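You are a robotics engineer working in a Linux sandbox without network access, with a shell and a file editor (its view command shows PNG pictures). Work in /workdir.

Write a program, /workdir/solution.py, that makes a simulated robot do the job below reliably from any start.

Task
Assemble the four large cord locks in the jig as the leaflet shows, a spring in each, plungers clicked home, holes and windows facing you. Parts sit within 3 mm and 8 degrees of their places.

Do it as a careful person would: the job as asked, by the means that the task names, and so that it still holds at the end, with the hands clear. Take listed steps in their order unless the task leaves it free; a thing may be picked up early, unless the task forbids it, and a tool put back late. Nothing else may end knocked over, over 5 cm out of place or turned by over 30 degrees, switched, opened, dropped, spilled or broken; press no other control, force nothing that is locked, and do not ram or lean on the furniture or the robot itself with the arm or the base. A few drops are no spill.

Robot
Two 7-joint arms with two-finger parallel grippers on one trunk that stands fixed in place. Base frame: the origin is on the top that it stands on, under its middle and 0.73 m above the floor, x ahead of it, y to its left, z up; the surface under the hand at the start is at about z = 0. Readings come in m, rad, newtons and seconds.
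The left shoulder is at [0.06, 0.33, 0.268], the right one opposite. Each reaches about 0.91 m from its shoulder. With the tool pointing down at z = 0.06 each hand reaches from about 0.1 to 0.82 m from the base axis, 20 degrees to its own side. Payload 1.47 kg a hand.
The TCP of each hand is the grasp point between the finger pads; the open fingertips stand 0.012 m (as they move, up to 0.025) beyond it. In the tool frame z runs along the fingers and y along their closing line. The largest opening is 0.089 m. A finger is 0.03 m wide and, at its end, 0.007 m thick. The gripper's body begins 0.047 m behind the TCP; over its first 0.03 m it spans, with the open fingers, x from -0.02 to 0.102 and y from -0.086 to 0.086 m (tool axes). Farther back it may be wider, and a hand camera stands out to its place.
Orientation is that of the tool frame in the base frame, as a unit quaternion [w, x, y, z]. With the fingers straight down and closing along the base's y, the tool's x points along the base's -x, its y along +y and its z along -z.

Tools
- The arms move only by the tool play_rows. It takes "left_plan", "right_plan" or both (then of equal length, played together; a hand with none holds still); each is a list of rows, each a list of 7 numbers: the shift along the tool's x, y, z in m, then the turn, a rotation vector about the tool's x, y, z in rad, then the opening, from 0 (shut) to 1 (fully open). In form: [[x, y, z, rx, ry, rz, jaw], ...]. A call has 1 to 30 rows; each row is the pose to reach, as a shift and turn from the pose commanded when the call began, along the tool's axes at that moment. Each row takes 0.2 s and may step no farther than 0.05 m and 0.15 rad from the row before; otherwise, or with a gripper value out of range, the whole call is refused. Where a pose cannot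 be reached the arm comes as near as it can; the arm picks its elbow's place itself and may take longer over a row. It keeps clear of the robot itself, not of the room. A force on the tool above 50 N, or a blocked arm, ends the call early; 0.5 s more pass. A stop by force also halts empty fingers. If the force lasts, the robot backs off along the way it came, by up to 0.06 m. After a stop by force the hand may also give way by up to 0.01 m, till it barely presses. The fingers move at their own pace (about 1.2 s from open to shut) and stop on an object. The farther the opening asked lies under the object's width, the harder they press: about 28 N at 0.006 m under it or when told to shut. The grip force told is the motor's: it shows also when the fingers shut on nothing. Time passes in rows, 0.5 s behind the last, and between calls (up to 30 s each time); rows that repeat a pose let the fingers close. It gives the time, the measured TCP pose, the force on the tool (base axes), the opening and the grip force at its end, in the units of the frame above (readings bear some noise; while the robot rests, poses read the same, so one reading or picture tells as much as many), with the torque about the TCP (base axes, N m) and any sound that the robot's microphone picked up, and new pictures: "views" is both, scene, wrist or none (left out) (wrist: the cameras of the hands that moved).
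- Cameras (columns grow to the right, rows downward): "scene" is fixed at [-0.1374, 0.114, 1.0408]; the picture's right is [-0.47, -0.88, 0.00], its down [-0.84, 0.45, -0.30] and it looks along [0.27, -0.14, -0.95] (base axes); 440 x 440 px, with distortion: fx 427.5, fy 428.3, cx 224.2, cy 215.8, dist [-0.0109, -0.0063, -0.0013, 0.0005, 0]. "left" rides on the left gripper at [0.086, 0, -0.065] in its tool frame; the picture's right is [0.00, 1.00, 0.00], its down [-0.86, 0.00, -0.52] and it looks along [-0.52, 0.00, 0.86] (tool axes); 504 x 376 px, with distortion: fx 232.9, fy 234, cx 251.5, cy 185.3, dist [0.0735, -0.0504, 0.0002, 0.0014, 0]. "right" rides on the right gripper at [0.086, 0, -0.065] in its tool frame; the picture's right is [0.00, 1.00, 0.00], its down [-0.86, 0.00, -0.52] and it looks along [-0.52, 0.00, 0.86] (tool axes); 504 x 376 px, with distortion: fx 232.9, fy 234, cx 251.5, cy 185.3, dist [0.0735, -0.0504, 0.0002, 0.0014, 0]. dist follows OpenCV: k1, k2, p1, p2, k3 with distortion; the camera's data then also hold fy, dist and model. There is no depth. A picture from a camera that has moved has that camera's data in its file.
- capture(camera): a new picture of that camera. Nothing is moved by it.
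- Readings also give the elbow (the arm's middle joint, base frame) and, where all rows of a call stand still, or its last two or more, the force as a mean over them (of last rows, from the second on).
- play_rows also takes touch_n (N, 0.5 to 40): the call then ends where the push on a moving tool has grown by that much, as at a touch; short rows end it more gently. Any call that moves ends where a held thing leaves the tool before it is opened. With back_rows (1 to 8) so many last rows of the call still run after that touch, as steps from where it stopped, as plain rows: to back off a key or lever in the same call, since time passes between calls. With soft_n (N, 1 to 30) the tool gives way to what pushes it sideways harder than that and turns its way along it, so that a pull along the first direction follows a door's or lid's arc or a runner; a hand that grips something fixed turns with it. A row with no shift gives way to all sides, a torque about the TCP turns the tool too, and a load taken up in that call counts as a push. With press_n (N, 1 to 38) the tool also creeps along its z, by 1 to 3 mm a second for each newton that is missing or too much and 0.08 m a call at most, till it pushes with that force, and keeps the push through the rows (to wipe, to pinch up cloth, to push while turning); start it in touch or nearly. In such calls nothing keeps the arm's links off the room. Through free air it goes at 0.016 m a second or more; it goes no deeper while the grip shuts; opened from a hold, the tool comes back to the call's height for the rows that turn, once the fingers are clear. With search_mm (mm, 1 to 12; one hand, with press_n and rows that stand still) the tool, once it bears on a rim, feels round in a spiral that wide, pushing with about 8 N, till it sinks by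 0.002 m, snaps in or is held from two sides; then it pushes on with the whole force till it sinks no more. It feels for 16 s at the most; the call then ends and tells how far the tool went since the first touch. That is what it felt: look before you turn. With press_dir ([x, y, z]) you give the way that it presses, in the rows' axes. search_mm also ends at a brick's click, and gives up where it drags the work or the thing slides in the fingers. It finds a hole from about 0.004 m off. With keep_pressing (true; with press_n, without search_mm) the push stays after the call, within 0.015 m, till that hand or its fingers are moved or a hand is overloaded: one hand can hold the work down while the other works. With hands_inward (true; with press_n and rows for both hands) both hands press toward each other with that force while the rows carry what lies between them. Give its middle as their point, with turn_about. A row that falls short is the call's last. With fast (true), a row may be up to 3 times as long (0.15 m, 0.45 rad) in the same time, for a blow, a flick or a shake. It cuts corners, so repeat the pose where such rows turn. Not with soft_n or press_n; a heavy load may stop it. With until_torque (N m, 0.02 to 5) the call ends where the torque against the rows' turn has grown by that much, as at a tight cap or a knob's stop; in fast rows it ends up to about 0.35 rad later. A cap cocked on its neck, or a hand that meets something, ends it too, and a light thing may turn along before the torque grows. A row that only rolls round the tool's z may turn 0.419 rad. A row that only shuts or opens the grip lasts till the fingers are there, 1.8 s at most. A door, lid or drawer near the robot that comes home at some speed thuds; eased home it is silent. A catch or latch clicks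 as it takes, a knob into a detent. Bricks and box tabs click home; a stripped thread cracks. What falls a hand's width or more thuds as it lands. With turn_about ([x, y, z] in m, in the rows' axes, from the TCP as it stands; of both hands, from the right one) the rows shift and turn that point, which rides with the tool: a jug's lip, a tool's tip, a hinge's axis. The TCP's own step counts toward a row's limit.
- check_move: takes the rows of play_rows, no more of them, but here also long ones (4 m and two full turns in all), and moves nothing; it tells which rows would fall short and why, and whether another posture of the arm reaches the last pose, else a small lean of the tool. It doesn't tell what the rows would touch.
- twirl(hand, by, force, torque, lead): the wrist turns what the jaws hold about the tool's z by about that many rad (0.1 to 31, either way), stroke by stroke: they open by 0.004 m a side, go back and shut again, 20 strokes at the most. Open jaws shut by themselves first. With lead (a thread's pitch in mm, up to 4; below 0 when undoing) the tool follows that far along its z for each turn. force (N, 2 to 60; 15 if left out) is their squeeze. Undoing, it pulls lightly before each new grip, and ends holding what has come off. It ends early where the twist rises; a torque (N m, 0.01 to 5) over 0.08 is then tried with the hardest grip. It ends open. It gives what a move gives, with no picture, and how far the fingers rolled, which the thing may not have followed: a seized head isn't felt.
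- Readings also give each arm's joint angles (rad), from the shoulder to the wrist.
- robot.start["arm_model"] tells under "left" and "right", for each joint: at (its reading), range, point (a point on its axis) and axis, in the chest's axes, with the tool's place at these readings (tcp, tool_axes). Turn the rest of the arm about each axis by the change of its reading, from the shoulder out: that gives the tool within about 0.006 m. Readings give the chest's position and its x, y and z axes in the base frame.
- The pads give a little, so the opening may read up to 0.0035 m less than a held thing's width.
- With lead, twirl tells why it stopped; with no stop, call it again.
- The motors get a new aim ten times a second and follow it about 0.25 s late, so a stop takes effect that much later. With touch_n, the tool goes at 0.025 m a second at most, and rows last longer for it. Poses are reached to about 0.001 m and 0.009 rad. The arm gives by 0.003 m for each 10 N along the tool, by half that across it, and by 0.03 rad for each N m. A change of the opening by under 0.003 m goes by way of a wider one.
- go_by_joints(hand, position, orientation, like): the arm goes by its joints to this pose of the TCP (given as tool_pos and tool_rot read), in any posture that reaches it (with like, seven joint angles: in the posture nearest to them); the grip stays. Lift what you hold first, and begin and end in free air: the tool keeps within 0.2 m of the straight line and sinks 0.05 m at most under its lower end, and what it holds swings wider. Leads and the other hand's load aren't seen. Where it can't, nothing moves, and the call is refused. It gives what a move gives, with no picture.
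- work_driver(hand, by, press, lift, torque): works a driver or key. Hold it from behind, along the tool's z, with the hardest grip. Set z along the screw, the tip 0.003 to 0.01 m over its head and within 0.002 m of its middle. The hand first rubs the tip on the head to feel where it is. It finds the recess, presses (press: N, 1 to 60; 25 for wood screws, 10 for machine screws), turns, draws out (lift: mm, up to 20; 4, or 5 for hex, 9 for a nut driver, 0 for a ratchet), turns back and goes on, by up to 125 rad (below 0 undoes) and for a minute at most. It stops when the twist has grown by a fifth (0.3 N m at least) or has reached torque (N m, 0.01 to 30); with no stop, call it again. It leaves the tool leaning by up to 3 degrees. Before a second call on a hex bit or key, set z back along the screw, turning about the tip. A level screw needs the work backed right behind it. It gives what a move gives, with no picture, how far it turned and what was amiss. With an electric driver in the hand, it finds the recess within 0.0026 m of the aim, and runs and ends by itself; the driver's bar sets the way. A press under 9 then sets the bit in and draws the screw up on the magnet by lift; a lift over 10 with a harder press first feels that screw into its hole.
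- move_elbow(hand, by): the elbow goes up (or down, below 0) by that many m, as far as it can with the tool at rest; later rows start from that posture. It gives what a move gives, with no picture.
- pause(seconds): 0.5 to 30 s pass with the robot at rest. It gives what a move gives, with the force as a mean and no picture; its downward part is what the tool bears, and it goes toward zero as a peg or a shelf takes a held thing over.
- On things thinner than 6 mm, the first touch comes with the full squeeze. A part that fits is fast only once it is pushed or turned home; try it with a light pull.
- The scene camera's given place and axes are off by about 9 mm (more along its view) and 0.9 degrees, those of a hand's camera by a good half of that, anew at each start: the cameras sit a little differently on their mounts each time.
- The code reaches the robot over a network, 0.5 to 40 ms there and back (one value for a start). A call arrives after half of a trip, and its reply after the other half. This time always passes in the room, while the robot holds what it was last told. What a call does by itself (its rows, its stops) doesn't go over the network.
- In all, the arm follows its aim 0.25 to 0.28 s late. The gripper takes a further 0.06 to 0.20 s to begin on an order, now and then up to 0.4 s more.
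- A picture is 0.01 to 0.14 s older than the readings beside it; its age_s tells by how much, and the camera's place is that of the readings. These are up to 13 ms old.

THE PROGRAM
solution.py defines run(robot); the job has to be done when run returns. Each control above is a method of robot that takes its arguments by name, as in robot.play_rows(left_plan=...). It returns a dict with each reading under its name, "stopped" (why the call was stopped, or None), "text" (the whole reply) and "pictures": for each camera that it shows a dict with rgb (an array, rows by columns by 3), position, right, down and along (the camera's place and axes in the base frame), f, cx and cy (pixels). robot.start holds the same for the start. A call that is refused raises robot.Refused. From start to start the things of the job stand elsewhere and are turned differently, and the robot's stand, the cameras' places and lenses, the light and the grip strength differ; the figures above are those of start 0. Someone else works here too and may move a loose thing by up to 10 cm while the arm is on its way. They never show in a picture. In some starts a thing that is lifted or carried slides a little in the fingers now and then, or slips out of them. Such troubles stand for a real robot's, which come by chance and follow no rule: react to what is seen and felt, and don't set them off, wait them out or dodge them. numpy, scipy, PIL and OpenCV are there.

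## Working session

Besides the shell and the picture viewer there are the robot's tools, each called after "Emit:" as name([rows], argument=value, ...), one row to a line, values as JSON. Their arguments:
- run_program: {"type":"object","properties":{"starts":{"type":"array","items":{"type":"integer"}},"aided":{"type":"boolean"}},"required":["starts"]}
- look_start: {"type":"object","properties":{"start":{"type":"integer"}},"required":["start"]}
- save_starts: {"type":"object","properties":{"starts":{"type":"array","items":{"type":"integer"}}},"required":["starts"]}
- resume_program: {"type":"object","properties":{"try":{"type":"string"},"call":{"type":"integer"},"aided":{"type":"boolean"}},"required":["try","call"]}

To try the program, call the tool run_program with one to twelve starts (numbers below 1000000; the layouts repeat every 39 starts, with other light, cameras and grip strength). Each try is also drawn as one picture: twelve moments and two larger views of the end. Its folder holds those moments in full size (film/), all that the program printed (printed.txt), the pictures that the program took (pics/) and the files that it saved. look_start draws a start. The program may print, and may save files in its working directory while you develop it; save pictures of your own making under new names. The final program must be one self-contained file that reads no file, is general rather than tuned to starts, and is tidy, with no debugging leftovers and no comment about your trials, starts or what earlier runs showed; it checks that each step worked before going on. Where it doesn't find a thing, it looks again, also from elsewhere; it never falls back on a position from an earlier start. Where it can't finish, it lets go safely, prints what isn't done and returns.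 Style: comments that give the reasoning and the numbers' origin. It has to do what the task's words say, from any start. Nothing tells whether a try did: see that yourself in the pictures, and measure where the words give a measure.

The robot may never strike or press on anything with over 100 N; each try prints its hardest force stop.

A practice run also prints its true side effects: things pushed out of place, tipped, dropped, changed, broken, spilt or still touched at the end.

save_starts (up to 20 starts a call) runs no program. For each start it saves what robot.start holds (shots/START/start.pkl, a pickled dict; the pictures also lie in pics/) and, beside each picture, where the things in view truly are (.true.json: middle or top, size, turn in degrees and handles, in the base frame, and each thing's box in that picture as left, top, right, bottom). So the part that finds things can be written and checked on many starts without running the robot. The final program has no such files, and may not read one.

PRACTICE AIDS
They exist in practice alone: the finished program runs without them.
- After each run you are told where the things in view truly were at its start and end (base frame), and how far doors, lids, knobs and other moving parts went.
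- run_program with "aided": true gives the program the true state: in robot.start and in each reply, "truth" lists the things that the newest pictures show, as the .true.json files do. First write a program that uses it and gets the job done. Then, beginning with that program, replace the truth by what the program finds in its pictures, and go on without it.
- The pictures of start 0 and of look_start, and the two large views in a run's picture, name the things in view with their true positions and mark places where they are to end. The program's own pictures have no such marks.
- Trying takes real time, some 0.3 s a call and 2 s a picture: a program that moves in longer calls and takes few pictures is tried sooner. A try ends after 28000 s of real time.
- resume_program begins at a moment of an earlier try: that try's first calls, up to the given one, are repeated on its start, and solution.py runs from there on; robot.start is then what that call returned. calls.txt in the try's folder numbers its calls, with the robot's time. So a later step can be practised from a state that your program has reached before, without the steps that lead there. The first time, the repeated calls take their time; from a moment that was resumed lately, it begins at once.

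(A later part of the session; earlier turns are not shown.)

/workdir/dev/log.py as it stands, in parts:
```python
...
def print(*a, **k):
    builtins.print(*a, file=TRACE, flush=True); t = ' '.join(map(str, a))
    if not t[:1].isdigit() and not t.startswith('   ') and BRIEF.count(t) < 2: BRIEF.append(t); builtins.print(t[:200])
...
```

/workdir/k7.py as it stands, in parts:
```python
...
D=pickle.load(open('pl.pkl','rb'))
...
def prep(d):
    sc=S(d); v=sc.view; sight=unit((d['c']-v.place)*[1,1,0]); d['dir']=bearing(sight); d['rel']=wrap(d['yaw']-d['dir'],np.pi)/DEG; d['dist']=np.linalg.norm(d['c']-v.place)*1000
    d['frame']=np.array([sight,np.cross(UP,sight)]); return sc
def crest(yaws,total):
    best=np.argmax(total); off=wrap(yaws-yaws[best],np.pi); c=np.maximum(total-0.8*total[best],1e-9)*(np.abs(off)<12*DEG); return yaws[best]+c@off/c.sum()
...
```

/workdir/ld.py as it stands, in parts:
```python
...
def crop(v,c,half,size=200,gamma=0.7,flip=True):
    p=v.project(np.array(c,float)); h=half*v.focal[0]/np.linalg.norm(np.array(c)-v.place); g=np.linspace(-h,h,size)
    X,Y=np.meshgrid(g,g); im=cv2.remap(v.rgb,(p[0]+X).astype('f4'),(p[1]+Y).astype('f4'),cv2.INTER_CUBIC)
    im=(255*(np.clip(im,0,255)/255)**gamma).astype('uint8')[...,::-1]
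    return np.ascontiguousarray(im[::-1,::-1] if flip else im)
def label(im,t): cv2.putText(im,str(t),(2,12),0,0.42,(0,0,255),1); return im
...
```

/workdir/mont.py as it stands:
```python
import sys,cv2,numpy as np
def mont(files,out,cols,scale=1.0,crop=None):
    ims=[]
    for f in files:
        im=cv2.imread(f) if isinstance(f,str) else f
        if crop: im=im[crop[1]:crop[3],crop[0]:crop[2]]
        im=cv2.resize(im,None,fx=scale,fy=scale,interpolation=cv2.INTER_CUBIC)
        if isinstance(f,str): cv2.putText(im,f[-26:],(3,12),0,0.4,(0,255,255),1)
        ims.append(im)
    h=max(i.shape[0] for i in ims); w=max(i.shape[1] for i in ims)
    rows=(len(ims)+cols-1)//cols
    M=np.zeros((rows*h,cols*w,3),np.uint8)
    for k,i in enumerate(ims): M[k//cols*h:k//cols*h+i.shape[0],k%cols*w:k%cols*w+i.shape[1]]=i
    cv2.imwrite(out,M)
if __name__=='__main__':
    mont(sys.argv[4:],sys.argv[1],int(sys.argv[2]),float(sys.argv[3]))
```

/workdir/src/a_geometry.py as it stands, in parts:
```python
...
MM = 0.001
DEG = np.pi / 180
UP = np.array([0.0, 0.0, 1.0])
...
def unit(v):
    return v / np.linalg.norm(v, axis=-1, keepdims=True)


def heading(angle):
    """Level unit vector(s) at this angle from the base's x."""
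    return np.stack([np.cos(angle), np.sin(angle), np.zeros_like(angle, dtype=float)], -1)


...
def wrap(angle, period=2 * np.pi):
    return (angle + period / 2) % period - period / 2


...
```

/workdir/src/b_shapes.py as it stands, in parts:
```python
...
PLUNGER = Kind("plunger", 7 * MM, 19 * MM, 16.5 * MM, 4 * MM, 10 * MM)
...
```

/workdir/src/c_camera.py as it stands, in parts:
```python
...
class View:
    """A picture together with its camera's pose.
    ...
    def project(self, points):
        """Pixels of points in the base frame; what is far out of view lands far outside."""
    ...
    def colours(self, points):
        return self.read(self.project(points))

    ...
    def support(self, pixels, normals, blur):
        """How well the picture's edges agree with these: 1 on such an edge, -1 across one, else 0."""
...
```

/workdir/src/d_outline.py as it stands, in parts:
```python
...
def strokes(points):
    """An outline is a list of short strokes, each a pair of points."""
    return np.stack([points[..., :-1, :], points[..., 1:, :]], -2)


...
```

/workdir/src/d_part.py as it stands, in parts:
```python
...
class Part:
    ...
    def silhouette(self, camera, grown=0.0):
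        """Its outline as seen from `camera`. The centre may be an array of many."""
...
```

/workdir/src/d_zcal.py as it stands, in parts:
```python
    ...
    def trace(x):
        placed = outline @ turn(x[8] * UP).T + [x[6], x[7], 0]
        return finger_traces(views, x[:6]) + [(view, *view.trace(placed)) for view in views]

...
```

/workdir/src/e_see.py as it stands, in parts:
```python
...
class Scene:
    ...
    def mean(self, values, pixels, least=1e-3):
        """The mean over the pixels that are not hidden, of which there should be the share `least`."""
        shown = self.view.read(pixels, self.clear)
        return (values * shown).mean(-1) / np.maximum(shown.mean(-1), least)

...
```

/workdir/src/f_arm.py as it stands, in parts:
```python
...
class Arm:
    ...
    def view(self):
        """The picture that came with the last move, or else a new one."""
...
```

```bash
cd /workdir && cat src/f_arm.py src/e_bench.py
```

```text
# ---------------------------------------------------------------- moving an arm

class Setback(Exception):
    """A step did not work out; it may be tried again."""


class OutOfSight(Setback):
    """No camera can be brought close to the part."""


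class DeadEnd(Setback):
    """Trying again would not help."""


CLEAR_HEIGHT = 0.056  # 10 mm above a finished lock, the tallest thing in the work area
LOOK_HEIGHT = 0.031   # the fingertips pass over the jig and over any loose part
HIGH = 0.33           # the fingertips pass over the leaflet and the stock
HANG = 0.012          # no part stands out farther from the fingers
ROW_SHIFT, ROW_TURN = 0.045, 0.14  # just under the limits for one row
CARRY_SHIFT = 0.025                # slower with a part, so that one that slips out does not roll far
GENTLE_TOUCH = 3.5                 # N; the force reading's noise is about 0.7 N


class Arm:
    """One arm. Rows are relative to the pose last commanded, so that pose is kept here."""

    def __init__(self, robot, side):
        self.robot, self.side, self.base = robot, side, ARM_BASES[side]
        model = robot.start["arm_model"][side]
        self.roll_sense = -np.sign(np.dot(model["axis"][6], model["tool_axes"][2]))
        self.mount = None          # the camera's mounting error, once it has been measured
        self.bias = np.zeros(3)    # from the told TCP to the one that the camera's place implies
        self.held = None           # the part in the fingers, in the tool frame
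        self.grip_pitch = 0.0      # the hand's pitch when it took that part
        self.grip_opening = 0.0    # and the opening that it read then
        self.note(robot.start)
        self.jaw = min(self.opening, MAX_OPENING)
        self.take_measured_pose()

    def note(self, reply):
        self.reply = reply
        told = np.array(reply[f"{self.side}_tool_pos"])
        if self.side in reply["pictures"]:
            self.bias = View(reply["pictures"][self.side]).tool_place - told
        self.place = told + self.bias
        self.axes = Rotation.from_quat(np.roll(reply[f"{self.side}_tool_rot"], -1)).as_matrix()
        self.opening, self.joints = reply[f"{self.side}_opening"], np.array(reply[f"{self.side}_joint angles"])

    def take_measured_pose(self):
        """After a stop the robot commands the pose that it has come to."""
        self.pose = pose_of(self.place, self.axes)
        middle = bearing(self.place - self.base) + np.pi + self.roll_sense * self.joints[6]
        self.pose[3] = middle + wrap(self.pose[3] - middle)
        self.aim_axes, self.trim = self.axes, np.zeros(3)

    @property
    def grips(self):
        """Do the fingers press on something? They are never told to shut on each other."""
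        return self.reply[f"{self.side}_grip_force"] > 1.5

    @property
    def clear_height(self):
        return CLEAR_HEIGHT + (HANG if self.held else 0)

    def unwrapped(self, poses):
        """The wrist cannot turn the camera past the side of the arm's own base: count yaw from there."""
        azimuth = bearing(poses[..., :3] - self.base)
        poses = poses.copy()
        poses[..., 3] = azimuth + (poses[..., 3] - azimuth) % (2 * np.pi)
        return poses

    def posture(self, poses):
        """For the arm with its elbow straight up: the elbow, the wrist, and whether it is at ease there.

        The lengths are those of robot.start["arm_model"]. Close to a joint's limit, or with the wrist
        straight, the robot would swing its elbow far out and down; check_move has the last word on reach.
        """
        upper_arm, forearm, axes = 0.2977, 0.3512, tool_axes(poses)
        along, shoulder = axes[..., 2], self.base + 0.268 * UP
        offset = heading(bearing(poses[:, :3] - self.base))
        for _ in range(6):  # the tool's axis passes 76 mm beside the wrist, on the side to which the forearm points
            wrist = poses[:, :3] - 0.247 * along - 0.076 * unit(offset)
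            span, out = np.linalg.norm(wrist - shoulder, axis=1), heading(bearing(wrist - shoulder))
            slope = (np.arcsin((wrist - shoulder)[:, 2] / span)
                     - np.arccos(np.clip((span ** 2 + forearm ** 2 - upper_arm ** 2) / (2 * span * forearm), -1, 1)))
            to_wrist, roll_axis = (np.cos(s)[:, None] * out + np.sin(s)[:, None] * UP for s in (slope, slope - 12.8 * DEG))
            offset = roll_axis - dot(roll_axis, along)[:, None] * along
        at_ease = ((span > 0.145) & (span < 0.635) & (wrist[:, 2] > 0.08) & (out[:, 0] > -0.9)
                   & (angle_between(np.cross(UP, out), np.cross(roll_axis, along)) < 100 * DEG)  # joint 5
                   & (np.abs(angle_between(roll_axis, along) - 95 * DEG) < 75 * DEG)             # joint 6
                   & (angle_between(offset, axes[..., 0]) < 165 * DEG))                          # joint 7
        return wrist - forearm * to_wrist, wrist, at_ease

    def raise_elbow(self):
        """The elbow sinks sideways from move to move, unless it is put back now and then."""
        elbow, _, at_ease = self.posture(self.pose[None])
        if at_ease[0] and level_distance(elbow[0], self.reply[f"{self.side}_elbow"]) > 0.05:
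            self.note(self.robot.move_elbow(hand=self.side, by=0.3))

    def unwind_shoulder(self):
        """Turn joints 1 and 3 back against each other. With the elbow over the shoulder the hand stays put."""
        like = [wrap(self.joints[0] + self.joints[2]), 0, 0, *self.joints[3:]]
        with contextlib.suppress(self.robot.Refused):
            self.note(self.robot.go_by_joints(hand=self.side, position=self.reply[f"{self.side}_tool_pos"],
                                              orientation=self.reply[f"{self.side}_tool_rot"], like=like))
            self.take_measured_pose()

    def effort(self, poses):
        """Roughly the number of rows that it takes to get to these poses."""
        change = self.unwrapped(poses) - self.pose
        return np.maximum(np.linalg.norm(change[:, :3], axis=1) / ROW_SHIFT,
                          np.linalg.norm(change[:, 3:], axis=1) / ROW_TURN)

    # Paths are arrays of poses, one to a row.

    def leg(self, start, end, swing=False):
        """A straight leg, or one that swings round the base. It ends gently: a hard stop overshoots by 3 mm."""
        ends = np.array([start, end])
        length = np.linalg.norm(end[:3] - start[:3])
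        if swing:
            radius, azimuth = level_distance(ends, self.base), bearing(ends[:, :3] - self.base)
            ends[:, 0], ends[:, 1] = radius, azimuth
            length = np.linalg.norm((ends[1, :3] - ends[0, :3]) * [1, radius.max(), 1])
        rows = max(length / (CARRY_SHIFT if self.held else ROW_SHIFT), np.linalg.norm(end[3:] - start[3:]) / ROW_TURN)
        if rows < 1e-4:
            return np.zeros((0, 5))
        steps = np.r_[0.4, np.ones(int(np.ceil(max(rows - 1.4, 0)))), 0.55, 0.28, 0.12, 0.05]
        path = ends[0] + (np.cumsum(steps) / steps.sum())[:, None] * (ends[1] - ends[0])
        if swing:
            path[:, :2] = (self.base + path[:, :1] * heading(path[:, 1]))[:, :2]
        return path

    def plan(self, path):
        shifts = (path[:, :3] - self.pose[:3]) @ self.aim_axes
        turns = turn_vector(self.aim_axes.T @ tool_axes(path))
        for i in range(1, len(turns)):  # past half a turn, keep counting the same way round
            if np.linalg.norm(turns[i] - turns[i - 1]) > np.pi:
                turns[i] -= 2 * np.pi * unit(turns[i])
        return {f"{self.side}_plan": np.c_[shifts, turns, np.full(len(path), self.jaw / MAX_OPENING)].tolist()}

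    def can_follow(self, path):
        sparse = path[np.unique(np.linspace(0, len(path) - 1, 30).round().astype(int))]
        return "every row is in reach" in self.robot.check_move(**self.plan(sparse))

    def follow(self, path, look=False, **options):
        """Play the path, with a picture at its end if asked; False if it was stopped or fell short."""
        pieces = np.array_split(path, -(-len(path) // 30))
        for piece in pieces:
            views = "wrist" if look and piece is pieces[-1] else "none"
            self.note(self.robot.play_rows(**self.plan(piece), views=views, **options))
            self.pose, self.aim_axes = piece[-1].copy(), tool_axes(piece[-1])
            astray = (np.linalg.norm(self.place - self.pose[:3]) > 8 * MM
                      or np.linalg.norm(turn_vector(self.axes.T @ self.aim_axes)) > 3 * DEG)
            if self.reply["stopped"] or astray:
                self.take_measured_pose()
            if self.held and not self.grips:
                raise Setback(f"the {self.held} slipped out of the fingers")
            if self.reply["stopped"] or astray:
                return False
        return True

    def straight(self, goal, **options):
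        """A short straight move. With touch_n the robot goes slowly by itself, so it needs no easing."""
        goal = shifted(goal, self.trim)
        goal[3] = self.pose[3] + wrap(goal[3] - self.pose[3])
        if "touch_n" in options:
            rows = max(np.linalg.norm(goal[:3] - self.pose[:3]) / 0.005, np.linalg.norm(goal[3:] - self.pose[3:]) / ROW_TURN)
            return self.follow(np.linspace(self.pose, goal, int(rows) + 2)[1:], **options)
        return self.follow(np.array([*self.leg(self.pose, goal), goal]), **options)

    def feel_for(self, goal):
        """Go down to `goal` or to a touch; tell how far above the goal that ended.

        The force reading has spikes and a move may end short, so an early end counts only the second time.
        """
        for _ in range(2):
            untouched = self.straight(goal, touch_n=GENTLE_TOUCH)
            if self.place[2] < goal[2] + 1.5 * MM:
                break
            if untouched:
                self.learn_trim()
        return self.place[2] - goal[2]

    def learn_trim(self):
        """A move ends about 0.5 mm off at random; what goes beyond that stays, and can be aimed off."""
        error = self.pose[:3] - self.trim - self.place
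        self.trim = self.trim + error * np.maximum(0.3, 1 - 0.7 * MM / (np.abs(error) + 1e-9))

    def set_jaw(self, opening, look=False):
        self.jaw = min(opening, MAX_OPENING)
        self.follow(self.pose[None], look)

    def lift(self):
        """Get clear of all that stands on the bench; tell whether the hand rose."""
        before, goal = self.pose[2], raised(self.pose, self.jaw, self.clear_height)
        if goal[2] > before + 1 * MM:
            self.follow(np.array([*self.leg(self.pose, goal), goal]))
        return self.pose[2] > before + 1 * MM

    def view(self):
        """The picture that came with the last move, or else a new one."""
        if self.side not in self.reply["pictures"]:
            self.follow(self.pose[None], look=True)
        view = View(self.reply["pictures"][self.side], self.mount, self.opening)
        if self.mount is None:
            self.mount = calibrate([view])
        return view


# ---------------------------------------------------------------- the map of the bench

@dataclass(eq=False)
class Nest:
    number: int
    colour: str
    centre: np.ndarray
    parts: dict = field(default_factory=dict)    # what is in it, or may be, by kind
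    unchecked: set = field(default_factory=set)  # the kinds of these that no picture has yet shown in place

    def part_in_place(self, kind):
        centre = at_height(self.centre, FOOT_IN_JIG[kind] + kind.height / 2)
        return Part(kind, centre, belief=1.0, floor=FOOT_IN_JIG[kind], tone=1.0 if self.colour == "beige" else -1.0)

    def expect(self, kind):
        self.parts[kind] = self.part_in_place(kind)
        self.unchecked.add(kind)

    def has(self, kind):
        return kind in self.parts and kind not in self.unchecked


class Bench:
    """Where the jig, the parts and the obstacles are. Obstacles are kept as balls (x, y, z, r)."""

    # The leaflet stands 0.16 m or more behind the jig, leaning back by 1 in 2. Cartons and spools
    # begin 0.26 m behind the jig, and all of it is lower than 0.29 m. Then comes the wall.
    LEAFLET_FOOT, LEAFLET_HALF_WIDTH, LEAFLET_SLOPE = 0.16, 0.215, 0.5
    STOCK_FRONT, STOCK_HEIGHT, WALL = 0.26, 0.29, 0.39
    # The lock parts are set out in this area; a stray may be 0.1 m beyond it. To the right of it
    # lie the buckles of the next station.
    AREA_FRONT, AREA_RIGHT, AREA_LEFT, STRAY = -0.25, -0.365, 0.37, 0.1

    def __init__(self, centre, yaw):
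        self.parts = []
        self.leaflet_foot = self.LEAFLET_FOOT
        self.nests = [Nest(i + 1, colour, centre) for i, colour in enumerate(LOCK_COLOURS)]
        self.place_jig(centre, yaw)

    def place_jig(self, centre, yaw):
        self.centre, self.yaw, self.axes = centre, yaw, turn(yaw * UP)
        for i, nest in enumerate(self.nests):
            nest.centre = self.from_jig([0, (1.5 - i) * NEST_PITCH, 0])

    def from_jig(self, points):
        return self.centre + np.asarray(points) @ self.axes.T

    def to_jig(self, points):
        return (points - self.centre) @ self.axes

    def add(self, part):
        """Enter a part in place of whatever was thought to be there."""
        self.forget(part)
        self.parts.append(part)
        ahead, left, _ = self.to_jig(part.centre)
        if abs(left) < self.LEAFLET_HALF_WIDTH and part.belief >= CERTAIN:  # a part that is in sight is not under the leaflet
            self.leaflet_foot = max(self.leaflet_foot, min(ahead + 0.025, 0.2))

    def forget(self, part):
        self.parts = [other for other in self.parts if not other.overlaps(part)]

    def take_out(self, part):
        """A hand has taken the part, from the bench or from a nest."""
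        self.forget(part)
        for nest in self.nests:
            if part.kind in nest.parts and part.overlaps(nest.parts[part.kind]):
                del nest.parts[part.kind]

    def fixed_balls(self, ground):
        """The top at the height `ground` is left out: grasps keep off it as they keep off the bench."""
        def slab(size, ahead=0.0, left=0.0):
            x, y = (np.linspace(-s / 2, s / 2, int(s / 0.004) + 2) for s in size[:2])
            return grid(x + ahead, y + left, [size[2]], [0.0])

        tab_middle = (JIG_SIZE[1] + TAB_SIZE[1]) / 2
        leaflet = grid([0.0], np.linspace(-1, 1, 22) * (self.LEAFLET_HALF_WIDTH - 0.01),
                       np.arange(0.04, 0.275, 0.02), [0.01])
        leaflet[:, 0] = self.leaflet_foot + 0.011 + self.LEAFLET_SLOPE * leaflet[:, 2]
        balls = np.concatenate([slab(JIG_SIZE), slab(TAB_SIZE, left=tab_middle), slab(TAB_SIZE, left=-tab_middle),
                                slab(BLOCK_SIZE, ahead=BLOCK_BEHIND_JIG), leaflet])
        balls = np.c_[self.from_jig(balls[:, :3]), balls[:, 3]][balls[:, 2] != ground]
        heights = np.arange(0.0, 0.3, 0.02)
        columns = [grid(base[:1], base[1:2], heights, [0.052]) for base in ARM_BASES.values()]
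        flanges = [np.c_[base + 0.056 * heading(np.arange(40) * 9 * DEG) + 0.004 * UP, np.full(40, 0.008)]
                   for base in ARM_BASES.values()]
        pole = [grid([0.0], [0.0], heights, [0.025]), [[0, 0, 0, POLE_FOOT_RADIUS]],
                grid([0.03, 0.045, 0.06], [-0.014, 0, 0.014], [0.1], [0.016])]  # with its plate
        return np.concatenate([balls, *columns, *flanges, *pole])

    def distance_from_back(self, points):
        """From the stock and the wall."""
        ahead, _, height = np.moveaxis(self.to_jig(points), -1, 0)
        return np.minimum(np.maximum(self.STOCK_FRONT - ahead, height - self.STOCK_HEIGHT), self.WALL - ahead)

    def clearance(self, poses, opening, ignoring=None):
        """The hand's distance from the nearest obstacle at each pose, counted up to 20 mm."""
        parts = self.parts + [part for nest in self.nests for part in nest.parts.values()]
        balls = np.concatenate([self.fixed_balls(ignoring.ground if ignoring else 0.0)]
                               + [part.balls() for part in parts
                                  if part.belief > 0 and not (ignoring and part.overlaps(ignoring))])
        corners, axes, limit = hand_corners(poses, opening), tool_axes(poses), 0.02
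        gap = np.minimum(self.distance_from_back(corners).min(1), np.where(corners[..., 2].min(1) > 0, limit, -limit))
        for (low, high), box in zip(hand_boxes(opening), np.split(corners, corners.shape[1] // 8, axis=1)):
            reach = limit + balls[:, 3:]
            near = balls[((balls[:, :3] > box.min((0, 1)) - reach) & (balls[:, :3] < box.max((0, 1)) + reach)).all(1)]
            if len(near):
                inside = (near[:, :3] - poses[:, None, :3]) @ axes
                outside = np.linalg.norm(inside - np.clip(inside, low, high), axis=-1)
                gap = np.minimum(gap, (outside - near[:, 3]).min(1))
        return gap

    def lock_boxes(self):
        """What stands in the nests, as (low, high) boxes in the jig's frame."""
        square = np.array([[-1, -1, 0], [1, 1, 0]]) * SHELL.radius
        return [self.to_jig(nest.centre) + square + np.outer([0, 1], UP) * max(FOOT_IN_JIG[kind] + kind.height for kind in nest.parts)
                for nest in self.nests if nest.parts]

    def hides(self, camera, points):
        """Is the jig, a lock in it, the block or the robot in the line of sight?"""
        box = np.array([[-0.5, -0.5, 0], [0.5, 0.5, 1]])
        jig = np.array([box * JIG_SIZE, box * BLOCK_SIZE + [BLOCK_BEHIND_JIG, 0, 0], *self.lock_boxes()])
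        robot = [[base - [0.05, 0.05, 0], base + [0.05, 0.05, 0.3]] for base in ARM_BASES.values()]
        robot += [[[-0.04, -0.04, 0], [0.04, 0.04, 0.1]], [[-0.1, -0.03, 0.09], [0.075, 0.03, 0.11]]]
        return (crosses_boxes(self.to_jig(camera), self.to_jig(points), jig)
                | crosses_boxes(camera, points, np.array(robot)))

    def beyond_area(self, points):
        """How far outside the area of the lock parts; below zero inside."""
        ahead, left, _ = np.moveaxis(self.to_jig(points), -1, 0)
        return np.max([self.AREA_FRONT - ahead, self.AREA_RIGHT - left, left - self.AREA_LEFT], axis=0)

    def is_open_bench(self, points, margin=0.0):
        """Could a loose part be here, this far from the jig, the block, the leaflet and the robot?"""
        ahead, left, _ = np.moveaxis(np.abs(self.to_jig(points)), -1, 0)
        behind = self.to_jig(points)[..., 0]
        taken = (ahead < JIG_SIZE[0] / 2 + margin) & (left < JIG_SIZE[1] / 2 + margin)
        taken |= (ahead < TAB_SIZE[0] / 2 + margin) & (left < JIG_SIZE[1] / 2 + TAB_SIZE[1] + margin)
        taken |= (np.abs(behind - BLOCK_BEHIND_JIG) < BLOCK_SIZE[0] / 2 + margin) & (left < BLOCK_SIZE[1] / 2 + margin)
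        taken |= behind > np.where(left < self.LEAFLET_HALF_WIDTH, 0.19, self.STOCK_FRONT) - margin
        taken |= level_distance(points, np.zeros(3)) < POLE_FOOT_RADIUS + margin
        for base in ARM_BASES.values():
            taken |= level_distance(points, base) < ARM_FOOT_RADIUS + margin
        return ~taken & (self.beyond_area(points) < self.STRAY)

    def has_floor(self, points, floor, margin=0.0):
        """Could a loose part rest here at this height: on the bench, on the block, on the jig or in a nest?"""
        if floor == 0:
            return self.is_open_bench(points, margin)
        local = self.to_jig(points)
        from_nests = np.min([level_distance(points, nest.centre) for nest in self.nests], axis=0)
        if floor == NEST_FLOOR:
            return from_nests < 6 * MM
        if floor == BLOCK_TOP:
            return (np.abs(local - [BLOCK_BEHIND_JIG, 0, 0])[..., :2] < BLOCK_SIZE[:2] / 2).all(-1)
        return (np.abs(local)[..., :2] < JIG_SIZE[:2] / 2).all(-1) & (from_nests > NEST_RADIUS)
```

```bash
cd /workdir && cat > k8.py <<'EOF'
from k7 import *
import sys
for d in D: prep(d)
def rect(d,c,yaw,w=8,h=10,res=0.1):
    "picture projected on the plane through the flat (5.8 mm out), seen from the hole direction"
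    v=View(d['pic'],d['mount'],d['opening']); hole=heading(yaw); hole=hole*np.sign(hole@(v.place-c)); side=np.cross(UP,hole)
    s,u=np.meshgrid(np.arange(-w,w,res),np.arange(h,-h,-res)); pts=c+MM*(5.8*hole+s[...,None]*side+u[...,None]*UP)
    return v.colours(pts)
if __name__=='__main__':
  rows=[]
  for be in (0,1):
    for lo,hi in ((0,12),(15,33),(33,50)):
        sel=[d for d in D if not d['hover'] and (d['tone']>0)==be and lo<=abs(d['rel'])<hi and d['dist']<100]
        rng=np.random.default_rng(int(sys.argv[1])); sel=[sel[i] for i in rng.choice(len(sel),min(8,len(sel)),replace=False)]
        r=[]
        for d in sel:
            v=View(d['pic'],d['mount'],d['opening']); im=crop(v,d['c'],0.013,160); r.append(label(np.ascontiguousarray(im),f"{d['rel']:.0f}") if 0 else im)
        while len(r)<8: r.append(np.zeros_like(r[0]))
        rows.append(np.hstack(r))
  cv2.imwrite('v/a.png',np.vstack(rows))
  print(np.percentile([d['dist'] for d in D if not d['hover']],[5,25,50,75,95]))
EOF
python k8.py 0; grep -n "def crop" -A10 ld.py
```

```text
[ 75.1674  91.3237  96.4272 123.0951 144.5316]
10:def crop(v,c,half,size=200,gamma=0.7,flip=True):
11-    p=v.project(np.array(c,float)); h=half*v.focal[0]/np.linalg.norm(np.array(c)-v.place); g=np.linspace(-h,h,size)
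12-    X,Y=np.meshgrid(g,g); im=cv2.remap(v.rgb,(p[0]+X).astype('f4'),(p[1]+Y).astype('f4'),cv2.INTER_CUBIC)
13-    im=(255*(np.clip(im,0,255)/255)**gamma).astype('uint8')[...,::-1]
14-    return np.ascontiguousarray(im[::-1,::-1] if flip else im)
15-def label(im,t): cv2.putText(im,str(t),(2,12),0,0.42,(0,0,255),1); return im
16-RUNS=['010_start47','010_start61','011_start41','011_start43','011_start54','011_start55','011_start60','011_start62']
17-def true_part(e,kind,c,tol=0.015):
18-    T=[t for t in locks(e['pic']) if kind in t['name'] and level_distance(t['centre'],c)<tol]
19-    return T[0] if T else None
20-import os
```

View /workdir/v/a.png

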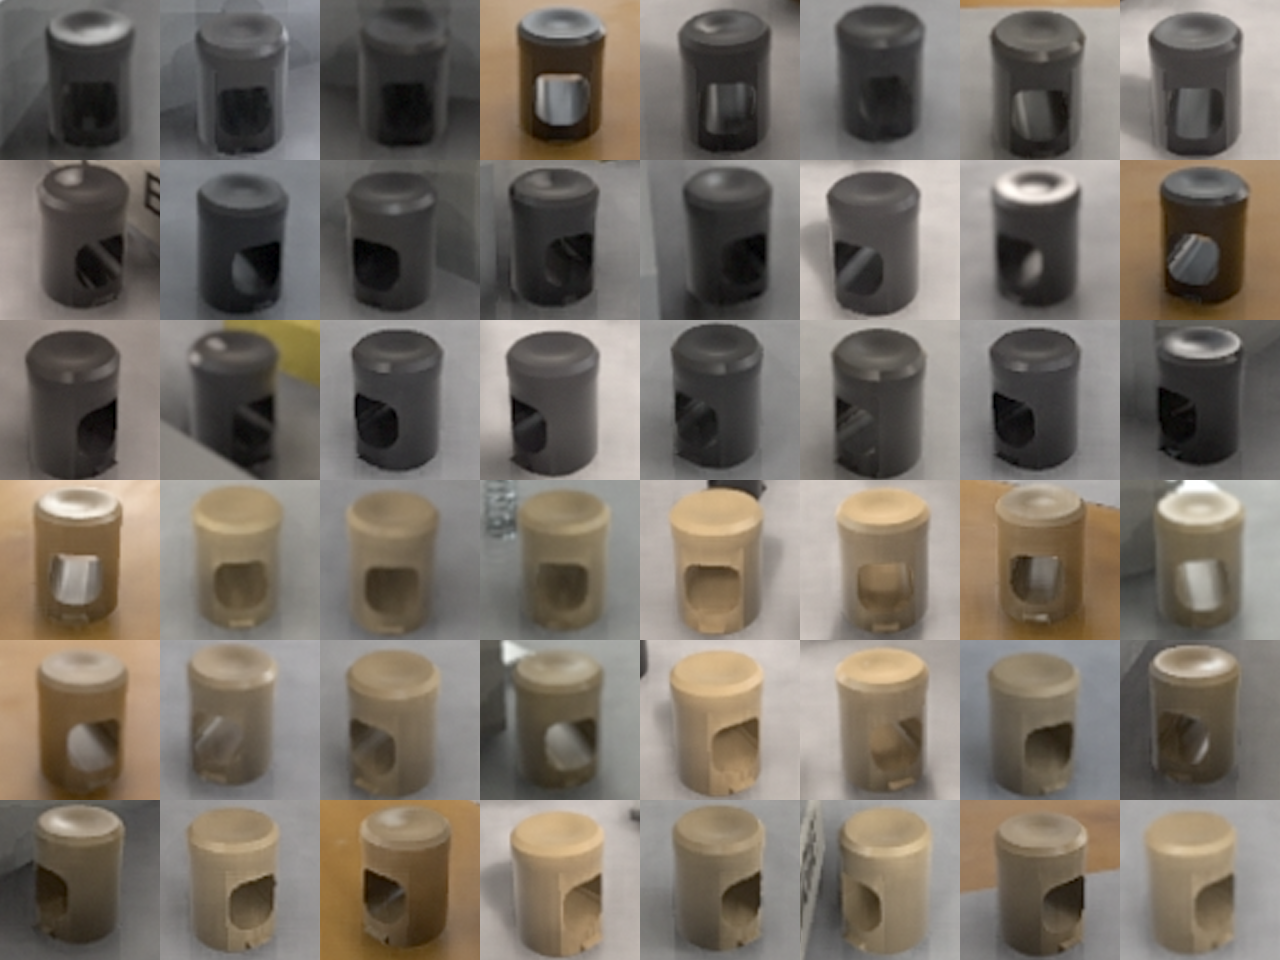

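```bash
cd /workdir && cat > k9.py <<'EOF'
from k7 import *
for d in D: prep(d)
def rect(d,c,yaw,out,w=8,h=10,res=0.05):
    v=View(d['pic'],d['mount'],d['opening']); hole=heading(yaw); hole=hole*np.sign(hole@(v.place-c)); side=np.cross(UP,hole)
    s,u=np.meshgrid(np.arange(-w,w+res/2,res),np.arange(h,-h-res/2,-res)); pts=c+MM*(out*hole+s[...,None]*side+u[...,None]*UP)
    p=v.project(pts).astype('f4'); im=cv2.remap(v.logs,p[...,0],p[...,1],cv2.INTER_CUBIC).mean(-1)
    if side@(v.place-c)<0: im=im[:,::-1]      # the camera on the right
    im=cv2.GaussianBlur(im,(0,0),3); gy,gx=np.gradient(im); g=np.hypot(gx,gy); return g/np.percentile(g,97)
rows=[]
for be in (0,1):
    r=[]
    for lo,hi in ((0,12),(15,33),(33,50)):
        sel=[d for d in D if not d['hover'] and (d['tone']>0)==be and lo<=abs(d['rel'])<hi and d['dist']<110]
        m=np.mean([np.minimum(rect(d,d['ref'],d['yaw'],5.8),1.3) for d in sel],0); im=cv2.cvtColor((255*np.clip(m/m.max(),0,1)).astype('uint8'),cv2.COLOR_GRAY2BGR)
        sideways,up,_=heading(np.linspace(0,2*np.pi,25)).T; sideways,up=np.clip(5*sideways,-4,4),np.clip(5*up-2,-6.8,1.8)
        for s,u in zip(sideways,up): cv2.circle(im,(int((s+8)*20),int((10-u)*20)),2,(0,0,255),-1)
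        r.append(im); print(be,lo,len(sel))
    rows.append(np.hstack(r))
cv2.imwrite('v/a.png',np.vstack(rows))
EOF
python k9.py
```

```text
0 0 16
0 15 35
0 33 56
1 0 21
1 15 40
1 33 58
```

View /workdir/v/a.png

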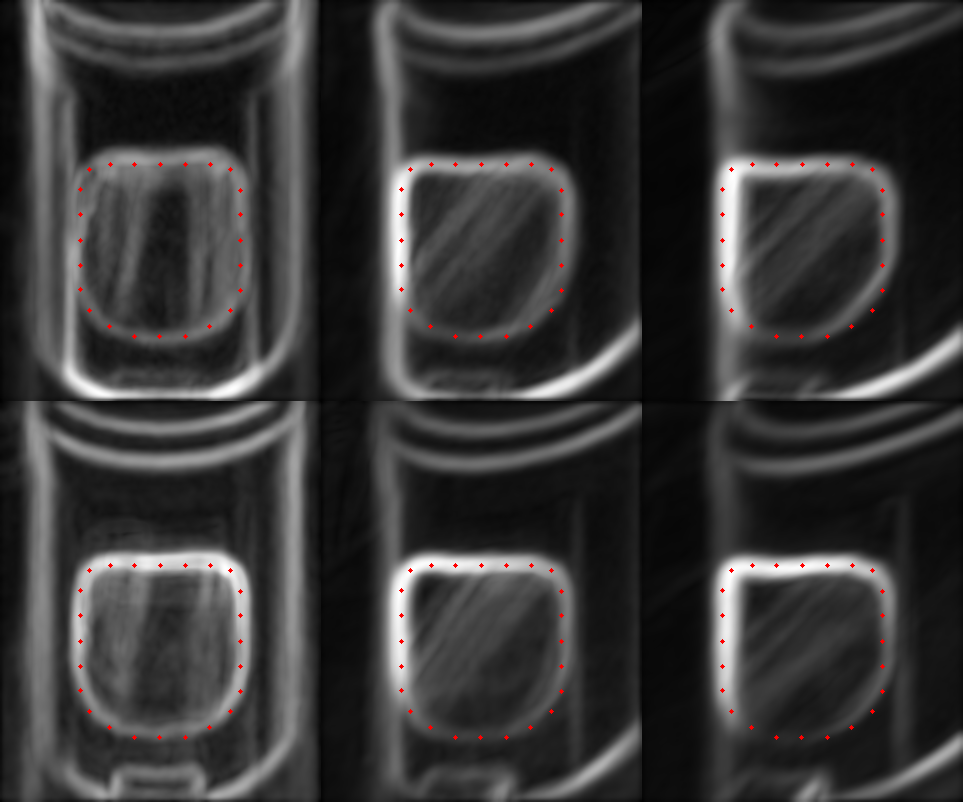

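```bash
cd /workdir && cat > k10.py <<'EOF'
from k7 import *
import sys
cv2.setNumThreads(1)
SC=[prep(d) for d in D]
def edges_of(c,holes,P):
    sideways,up,_=heading(np.linspace(0,2*np.pi,25)).T
    mid=(P['top']+P['bot'])/2
    sideways=np.clip(P['k']*sideways,-P['w'],P['w']); up=np.clip(P['k2']*up+P['mid'],P['bot'],P['top'])
    out=np.full(25,P['out'])-P['curve']*np.maximum(np.abs(sideways)-3,0)
    frames=np.stack([holes,np.cross(UP,holes),np.broadcast_to(UP,holes.shape)],-2)
    e=strokes(np.c_[out,sideways,up]@frames)*MM
    if P['nf']:
        z=np.linspace(P['f0'],P['f1'],P['nf']+1)
        for s in (-1,1): e=np.concatenate([e,strokes(np.c_[0*z+P['fout'],0*z+s*P['fw'],z]@frames)*MM],-3)
    n=e.mean(-2)*[1,1,0]
    return c+e,unit(n)
def fits(sc,c,yaws,P):
    v=sc.view; holes=heading(yaws); holes=holes*np.sign(holes@(v.place-c)+1e-9)[:,None]
    e,outward=edges_of(c,holes,P); facing=np.clip(outward@unit(v.place-c)/P['face'],0,1)
    best=None
    for dz in P['dz']:
        px,nm=v.trace(e+dz*MM*UP); s=(facing*sum(v.support(px,nm,b) for b in P['blur'])/len(P['blur'])).mean(-1)
        best=s if best is None else np.maximum(best,s)
    return best
P0=dict(k=5,k2=5,mid=-2,w=4,top=1.8,bot=-6.8,out=5.8,curve=0.3,nf=0,f0=-8,f1=4,fout=5.3,fw=4.6,face=0.3,dz=[0],blur=(0.7,1.4))
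GOOD=[i for i,d in enumerate(D) if abs(d['rel'])<48 and not d['hover'] and d['dist']<150]
def errs(P,idx=GOOD,span=30):
    E=[]
    for i in idx:
        d=D[i]; yaws=d['yaw']+np.arange(-span,span+.1,1)*DEG; s=fits(SC[i],d['ref'],yaws,P)
        E.append(wrap(crest(yaws,np.maximum(s,0))-d['yaw'],np.pi)/DEG*np.sign(d['rel']))
    return np.array(E)
def loss(P): e=errs(P); return np.mean(np.sqrt(np.minimum(e**2,100)+1))
def show(P):
    e=errs(P); rel=np.abs([D[i]['rel'] for i in GOOD]); be=np.array([D[i]['tone']>0 for i in GOOD])
    for b in (0,1):
        for lo,hi in ((0,15),(15,33),(33,48)):
            m=(rel>=lo)&(rel<hi)&(be==b); print('  ',['black','beige'][b],lo,m.sum(),'med',np.median(e[m]).round(1),np.percentile(np.abs(e[m]),[50,75,90,97]).round(1))
if __name__=='__main__':
    P=dict(P0); best=loss(P); print(len(GOOD),best); show(P)
    steps=dict(k=.3,k2=.3,mid=.2,w=.15,top=.15,bot=.2,out=.15,curve=.15,face=.1)
    for rnd in range(3):
        for k,st in steps.items():
            for sg in (1,-1):
                moved=False
                while True:
                    Q=dict(P); Q[k]=round(P[k]+sg*st,3)
                    if Q['face']<=0: break
                    l=loss(Q)
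                    if l<best-0.004: P,best,moved=Q,l,True
                    else: break
                if moved: break
        print(round(best,3),P,flush=True)
    show(P)
EOF
time python k10.py
```

```text
342 2.87998585397806
   black 0 29 med -0.2 [ 1.6  7.   8.4 11.1]
   black 15 49 med 0.3 [1.8 3.4 6.3 8.1]
   black 33 81 med -1.7 [1.7 3.2 5.5 7.2]
   beige 0 38 med -0.1 [ 1.7  3.3  4.5 14.5]
   beige 15 68 med 0.0 [1.4 3.  4.3 8.2]
   beige 33 77 med -2.4 [2.5 3.7 5.3 6.9]
2.36 {'k': 4.7, 'k2': 5, 'mid': -2, 'w': 4.3, 'top': 2.1, 'bot': -6.8, 'out': 5.8, 'curve': 0.3, 'nf': 0, 'f0': -8, 'f1': 4, 'fout': 5.3, 'fw': 4.6, 'face': 0.7, 'dz': [0], 'blur': (0.7, 1.4)}
2.304 {'k': 4.7, 'k2': 5, 'mid': -2.2, 'w': 4.15, 'top': 2.1, 'bot': -6.8, 'out': 5.8, 'curve': 0.3, 'nf': 0, 'f0': -8, 'f1': 4, 'fout': 5.3, 'fw': 4.6, 'face': 0.7, 'dz': [0], 'blur': (0.7, 1.4)}
2.247 {'k': 5.0, 'k2': 5, 'mid': -2.2, 'w': 4.15, 'top': 2.1, 'bot': -6.8, 'out': 5.8, 'curve': 0.3, 'nf': 0, 'f0': -8, 'f1': 4, 'fout': 5.3, 'fw': 4.6, 'face': 0.7, 'dz': [0], 'blur': (0.7, 1.4)}
   black 0 29 med 0.4 [1.4 2.3 6.1 8.1]
   black 15 49 med -0.1 [1.4 3.1 5.3 6.2]
   black 33 81 med -0.3 [0.8 1.8 3.7 5.8]
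   beige 0 38 med -0.4 [ 1.3  2.4  3.7 12.8]
   beige 15 68 med -0.2 [1.1 2.  3.4 6.4]
   beige 33 77 med -1.1 [1.5 2.5 4.2 6.5]
real	0m30.568s
user	0m30.040s
sys	0m0.484s
```

```bash
cd /workdir && cat > k11.py <<'EOF'
from k10 import *
P1=dict(P0,k=5.0,mid=-2.2,w=4.15,top=2.1,face=0.7)
if __name__=='__main__':
  print(loss(P1))
  for ch in [dict(dz=[-0.4,0,0.4]),dict(dz=[-0.8,-0.4,0,0.4,0.8]),dict(blur=(0.7,)),dict(blur=(1.0,)),dict(blur=(1.4,)),dict(blur=(0.5,1.0)),dict(nf=2),dict(nf=4),dict(nf=3,f0=-6,f1=3,fout=5.5),dict(face=1.0),dict(out=5.5,curve=0),dict(out=5.6,curve=0,w=4.3)]:
    print(ch,round(loss(dict(P1,**ch)),3))
  e=errs(P1); order=np.argsort(-np.abs(e))[:21]; rows=[]
  def overlay(sc,d,yaw,size=180):
    v=sc.view; c=d['ref']; half=0.013; im=crop(v,c,half,size,flip=False); p=v.project(c); h=half*v.focal[0]/np.linalg.norm(c-v.place)
    def draw(pts,col):
        for q in (v.project(pts)-p+h)/(2*h)*(size-1): cv2.circle(im,tuple(q.round().astype(int)),1,col,-1)
    draw(Part(PLUNGER,c).silhouette(v.place).mean(-2),(0,255,0))
    hole=heading(yaw); hole=hole*np.sign(hole@(v.place-c)); draw(edges_of(c,hole[None],P1)[0][0].mean(-2),(0,0,255))
    return np.ascontiguousarray(im[::-1,::-1])
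  for k in range(3):
    a,b=[],[]
    for j in order[k*7:k*7+7]:
        d=D[GOOD[j]]; sc=SC[GOOD[j]]
        a.append(label(crop(sc.view,d['ref'],0.013,180),f"{d['rel']:.0f} e{e[j]:.0f} {d['run'][-2:]}")); b.append(overlay(sc,d,d['yaw']+e[j]*np.sign(d['rel'])*DEG))
    rows+=[np.hstack(a),np.hstack(b)]
  cv2.imwrite('v/a.png',np.vstack(rows))
EOF
time python k11.py
```

```text
2.246616455153334
{'dz': [-0.4, 0, 0.4]} 2.26
{'dz': [-0.8, -0.4, 0, 0.4, 0.8]} 2.299
{'blur': (0.7,)} 2.217
{'blur': (1.0,)} 2.297
{'blur': (1.4,)} 2.517
{'blur': (0.5, 1.0)} 2.226
{'nf': 2} 2.371
{'nf': 4} 2.239
{'nf': 3, 'f0': -6, 'f1': 3, 'fout': 5.5} 2.375
{'face': 1.0} 2.269
{'out': 5.5, 'curve': 0} 2.267
{'out': 5.6, 'curve': 0, 'w': 4.3} 2.271
real	0m17.518s
user	0m16.672s
sys	0m0.762s
```

View /workdir/v/a.png

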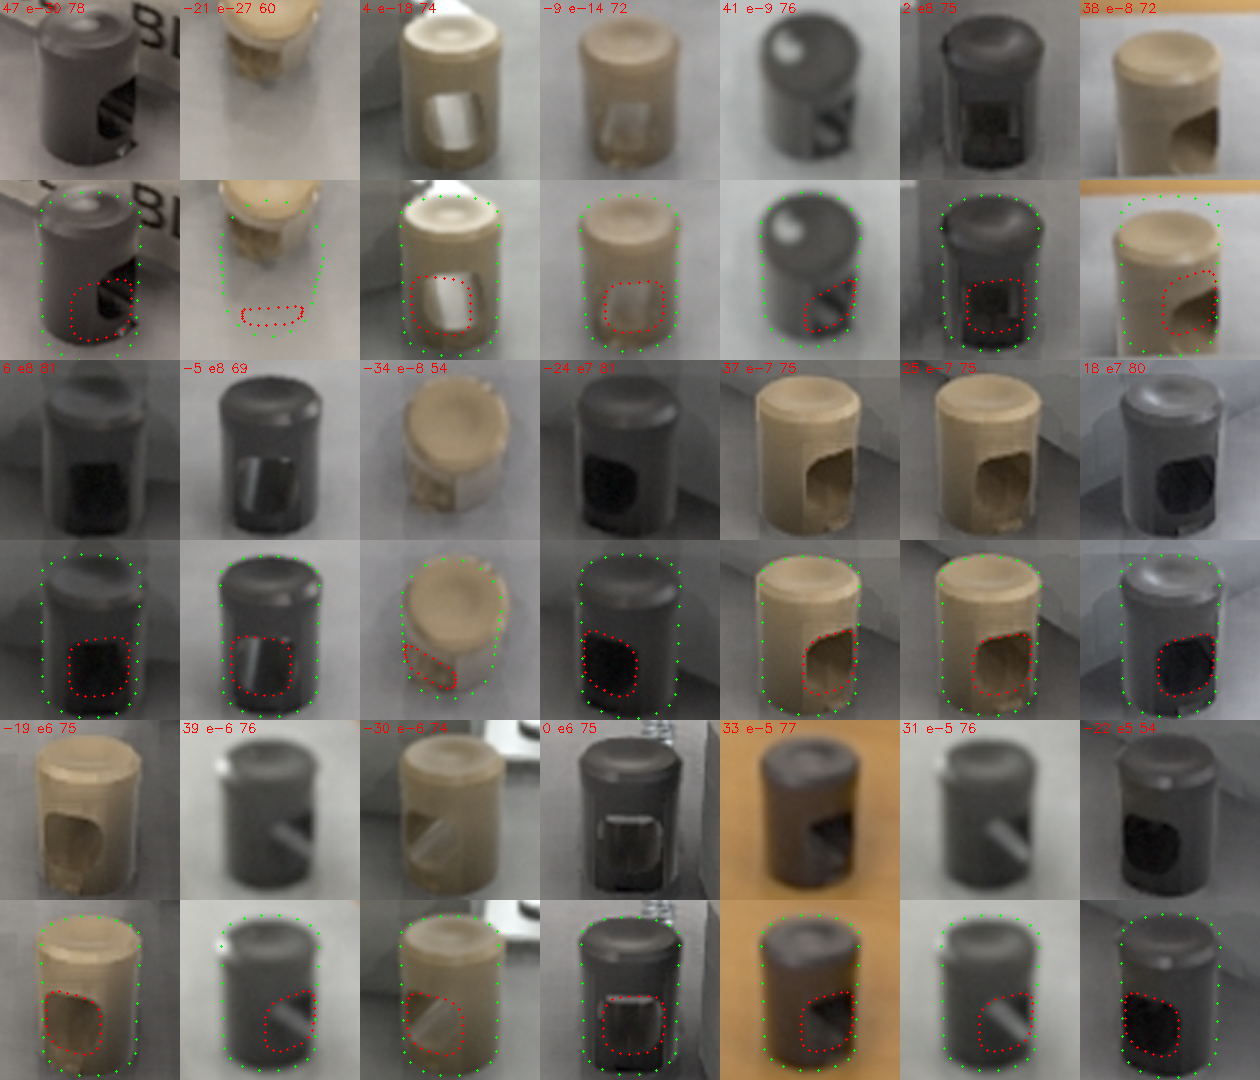

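```bash
cd /workdir && cat > k12.py <<'EOF'
from k11 import *
def rect(sc,d,w=10,h=15,res=0.05):
    v=sc.view; c=d['ref']; sight=unit(c-v.place); side=unit(np.cross(sight,UP))
    s,u=np.meshgrid(np.arange(-w,w+res/2,res),np.arange(h+3,-h-3-res/2,-res)); pts=c+MM*(s[...,None]*side+u[...,None]*UP)
    p=v.project(pts).astype('f4'); im=cv2.remap(v.logs,p[...,0],p[...,1],cv2.INTER_CUBIC)
    im=cv2.GaussianBlur(im,(0,0),2); gy,gx=np.gradient(im,axis=(0,1)); g=np.sqrt((gx**2+gy**2).mean(-1)); return np.minimum(g/np.percentile(g,96),1.2)
r=[]
for be in (0,1):
    sel=[i for i in GOOD if (D[i]['tone']>0)==be and D[i]['dist']<100 and abs(-np.arcsin(unit(D[i]['ref']-SC[i].view.place)[2])/DEG-34)<5]
    print(len(sel),np.median([-np.arcsin(unit(D[i]['ref']-SC[i].view.place)[2])/DEG for i in sel]))
    m=np.mean([rect(SC[i],D[i]) for i in sel],0); m=(m+m[:,::-1])/2; im=cv2.cvtColor((255*np.clip(m/m.max(),0,1)).astype('uint8'),cv2.COLOR_GRAY2BGR)
    for u in range(9,-10,-2):
        row=m[int((18-u)*20),300:]; k=np.argmax(row); print(u,round(5+k/20,2),end='; ')
    print()
    i=sel[0]; v=SC[i].view; c=D[i]['ref']; sight=unit(c-v.place); side=unit(np.cross(sight,UP)); n=np.cross(side,UP)
    for q in Part(PLUNGER,c).silhouette(v.place).mean(-2):
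        q=v.place+(q-v.place)*((c-v.place)@n)/((q-v.place)@n)-c; cv2.circle(im,(int((q@side/MM+10)*20),int((18-q[2]/MM)*20)),2,(0,0,255),-1)
    r.append(im)
cv2.imwrite('v/a.png',np.hstack(r))
EOF
python k12.py; cat src/d_outline.py
```

```text
71 31.659581325212002
9 6.35; 7 7.15; 5 7.0; 3 6.75; 1 6.8; -1 6.75; -3 6.75; -5 6.75; -7 6.65; -9 6.85; 
85 31.100559522830444
9 6.45; 7 7.25; 5 7.05; 3 6.8; 1 6.85; -1 6.8; -3 6.8; -5 6.75; -7 6.65; -9 6.7; 


# ---------------------------------------------------------------- fitting outlines

def strokes(points):
    """An outline is a list of short strokes, each a pair of points."""
    return np.stack([points[..., :-1, :], points[..., 1:, :]], -2)


def line(start, end, count):
    return strokes(np.linspace(start, end, count + 1, axis=-2))


def polygon(corners, count):
    return np.concatenate([line(a, b, count) for a, b in zip(corners, np.roll(corners, -1, axis=0))])


def arc(centre, first, second, count, extent=2 * np.pi):
    """From the first radius vector round by way of the second; the strokes' middles lie on the circle."""
    cos, sin = heading(np.linspace(0, extent, count + 1)).T[:2, :, None] / np.cos(extent / count / 2)
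    return strokes(centre[..., None, :] + cos * first[..., None, :] + sin * second[..., None, :])


def fit_outlines(trace, start, spread, reaches):
    """Adjust parameters till outlines lie on the pictures' edges (robust Gauss-Newton).

    trace(parameters) gives a list of (view, pixels, normals); `spread` is how far each parameter
    may be expected to be from `start`; each round seeks the edges within one of the `reaches` (px).
    """
    x, spread = np.array(start, float), np.array(spread, float)
    for reach in reaches:
        traces, steps = trace(x), np.arange(-reach, reach + 0.1, 0.25)
        profiles = np.concatenate([view.support(pixels[:, None] + steps[:, None] * normals[:, None], normals[:, None], 0.7)
                                   for view, pixels, normals in traces])
        best = np.argmax(profiles * np.exp(-0.5 * (steps / reach) ** 2), axis=1)
        crest = np.maximum(profiles - 0.6 * profiles[np.arange(len(best)), best, None], 0)
        crest *= np.abs(steps - steps[best, None]) < 1.3
        gaps = crest @ steps / (crest.sum(1) + 1e-9)
        strength = np.maximum(profiles[np.arange(len(best)), best], 0) ** 2
        pixels, normals = (np.concatenate([one[i] for one in traces]) for i in (1, 2))
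        slopes = np.column_stack([((np.concatenate([one[1] for one in trace(x + 0.01 * change)]) - pixels) * normals).sum(1) / 0.01
                                  for change in np.diag(spread)])
        step = np.zeros(len(x))
        for _ in range(4):
            weights = strength / (1 + ((gaps - slopes @ step) / (0.35 * reach)) ** 2)
            step = np.linalg.solve(slopes.T * weights @ slopes + np.eye(len(x)),
                                   slopes.T * weights @ gaps - (x - start) / spread)
        x = x + step * spread
    return x
```

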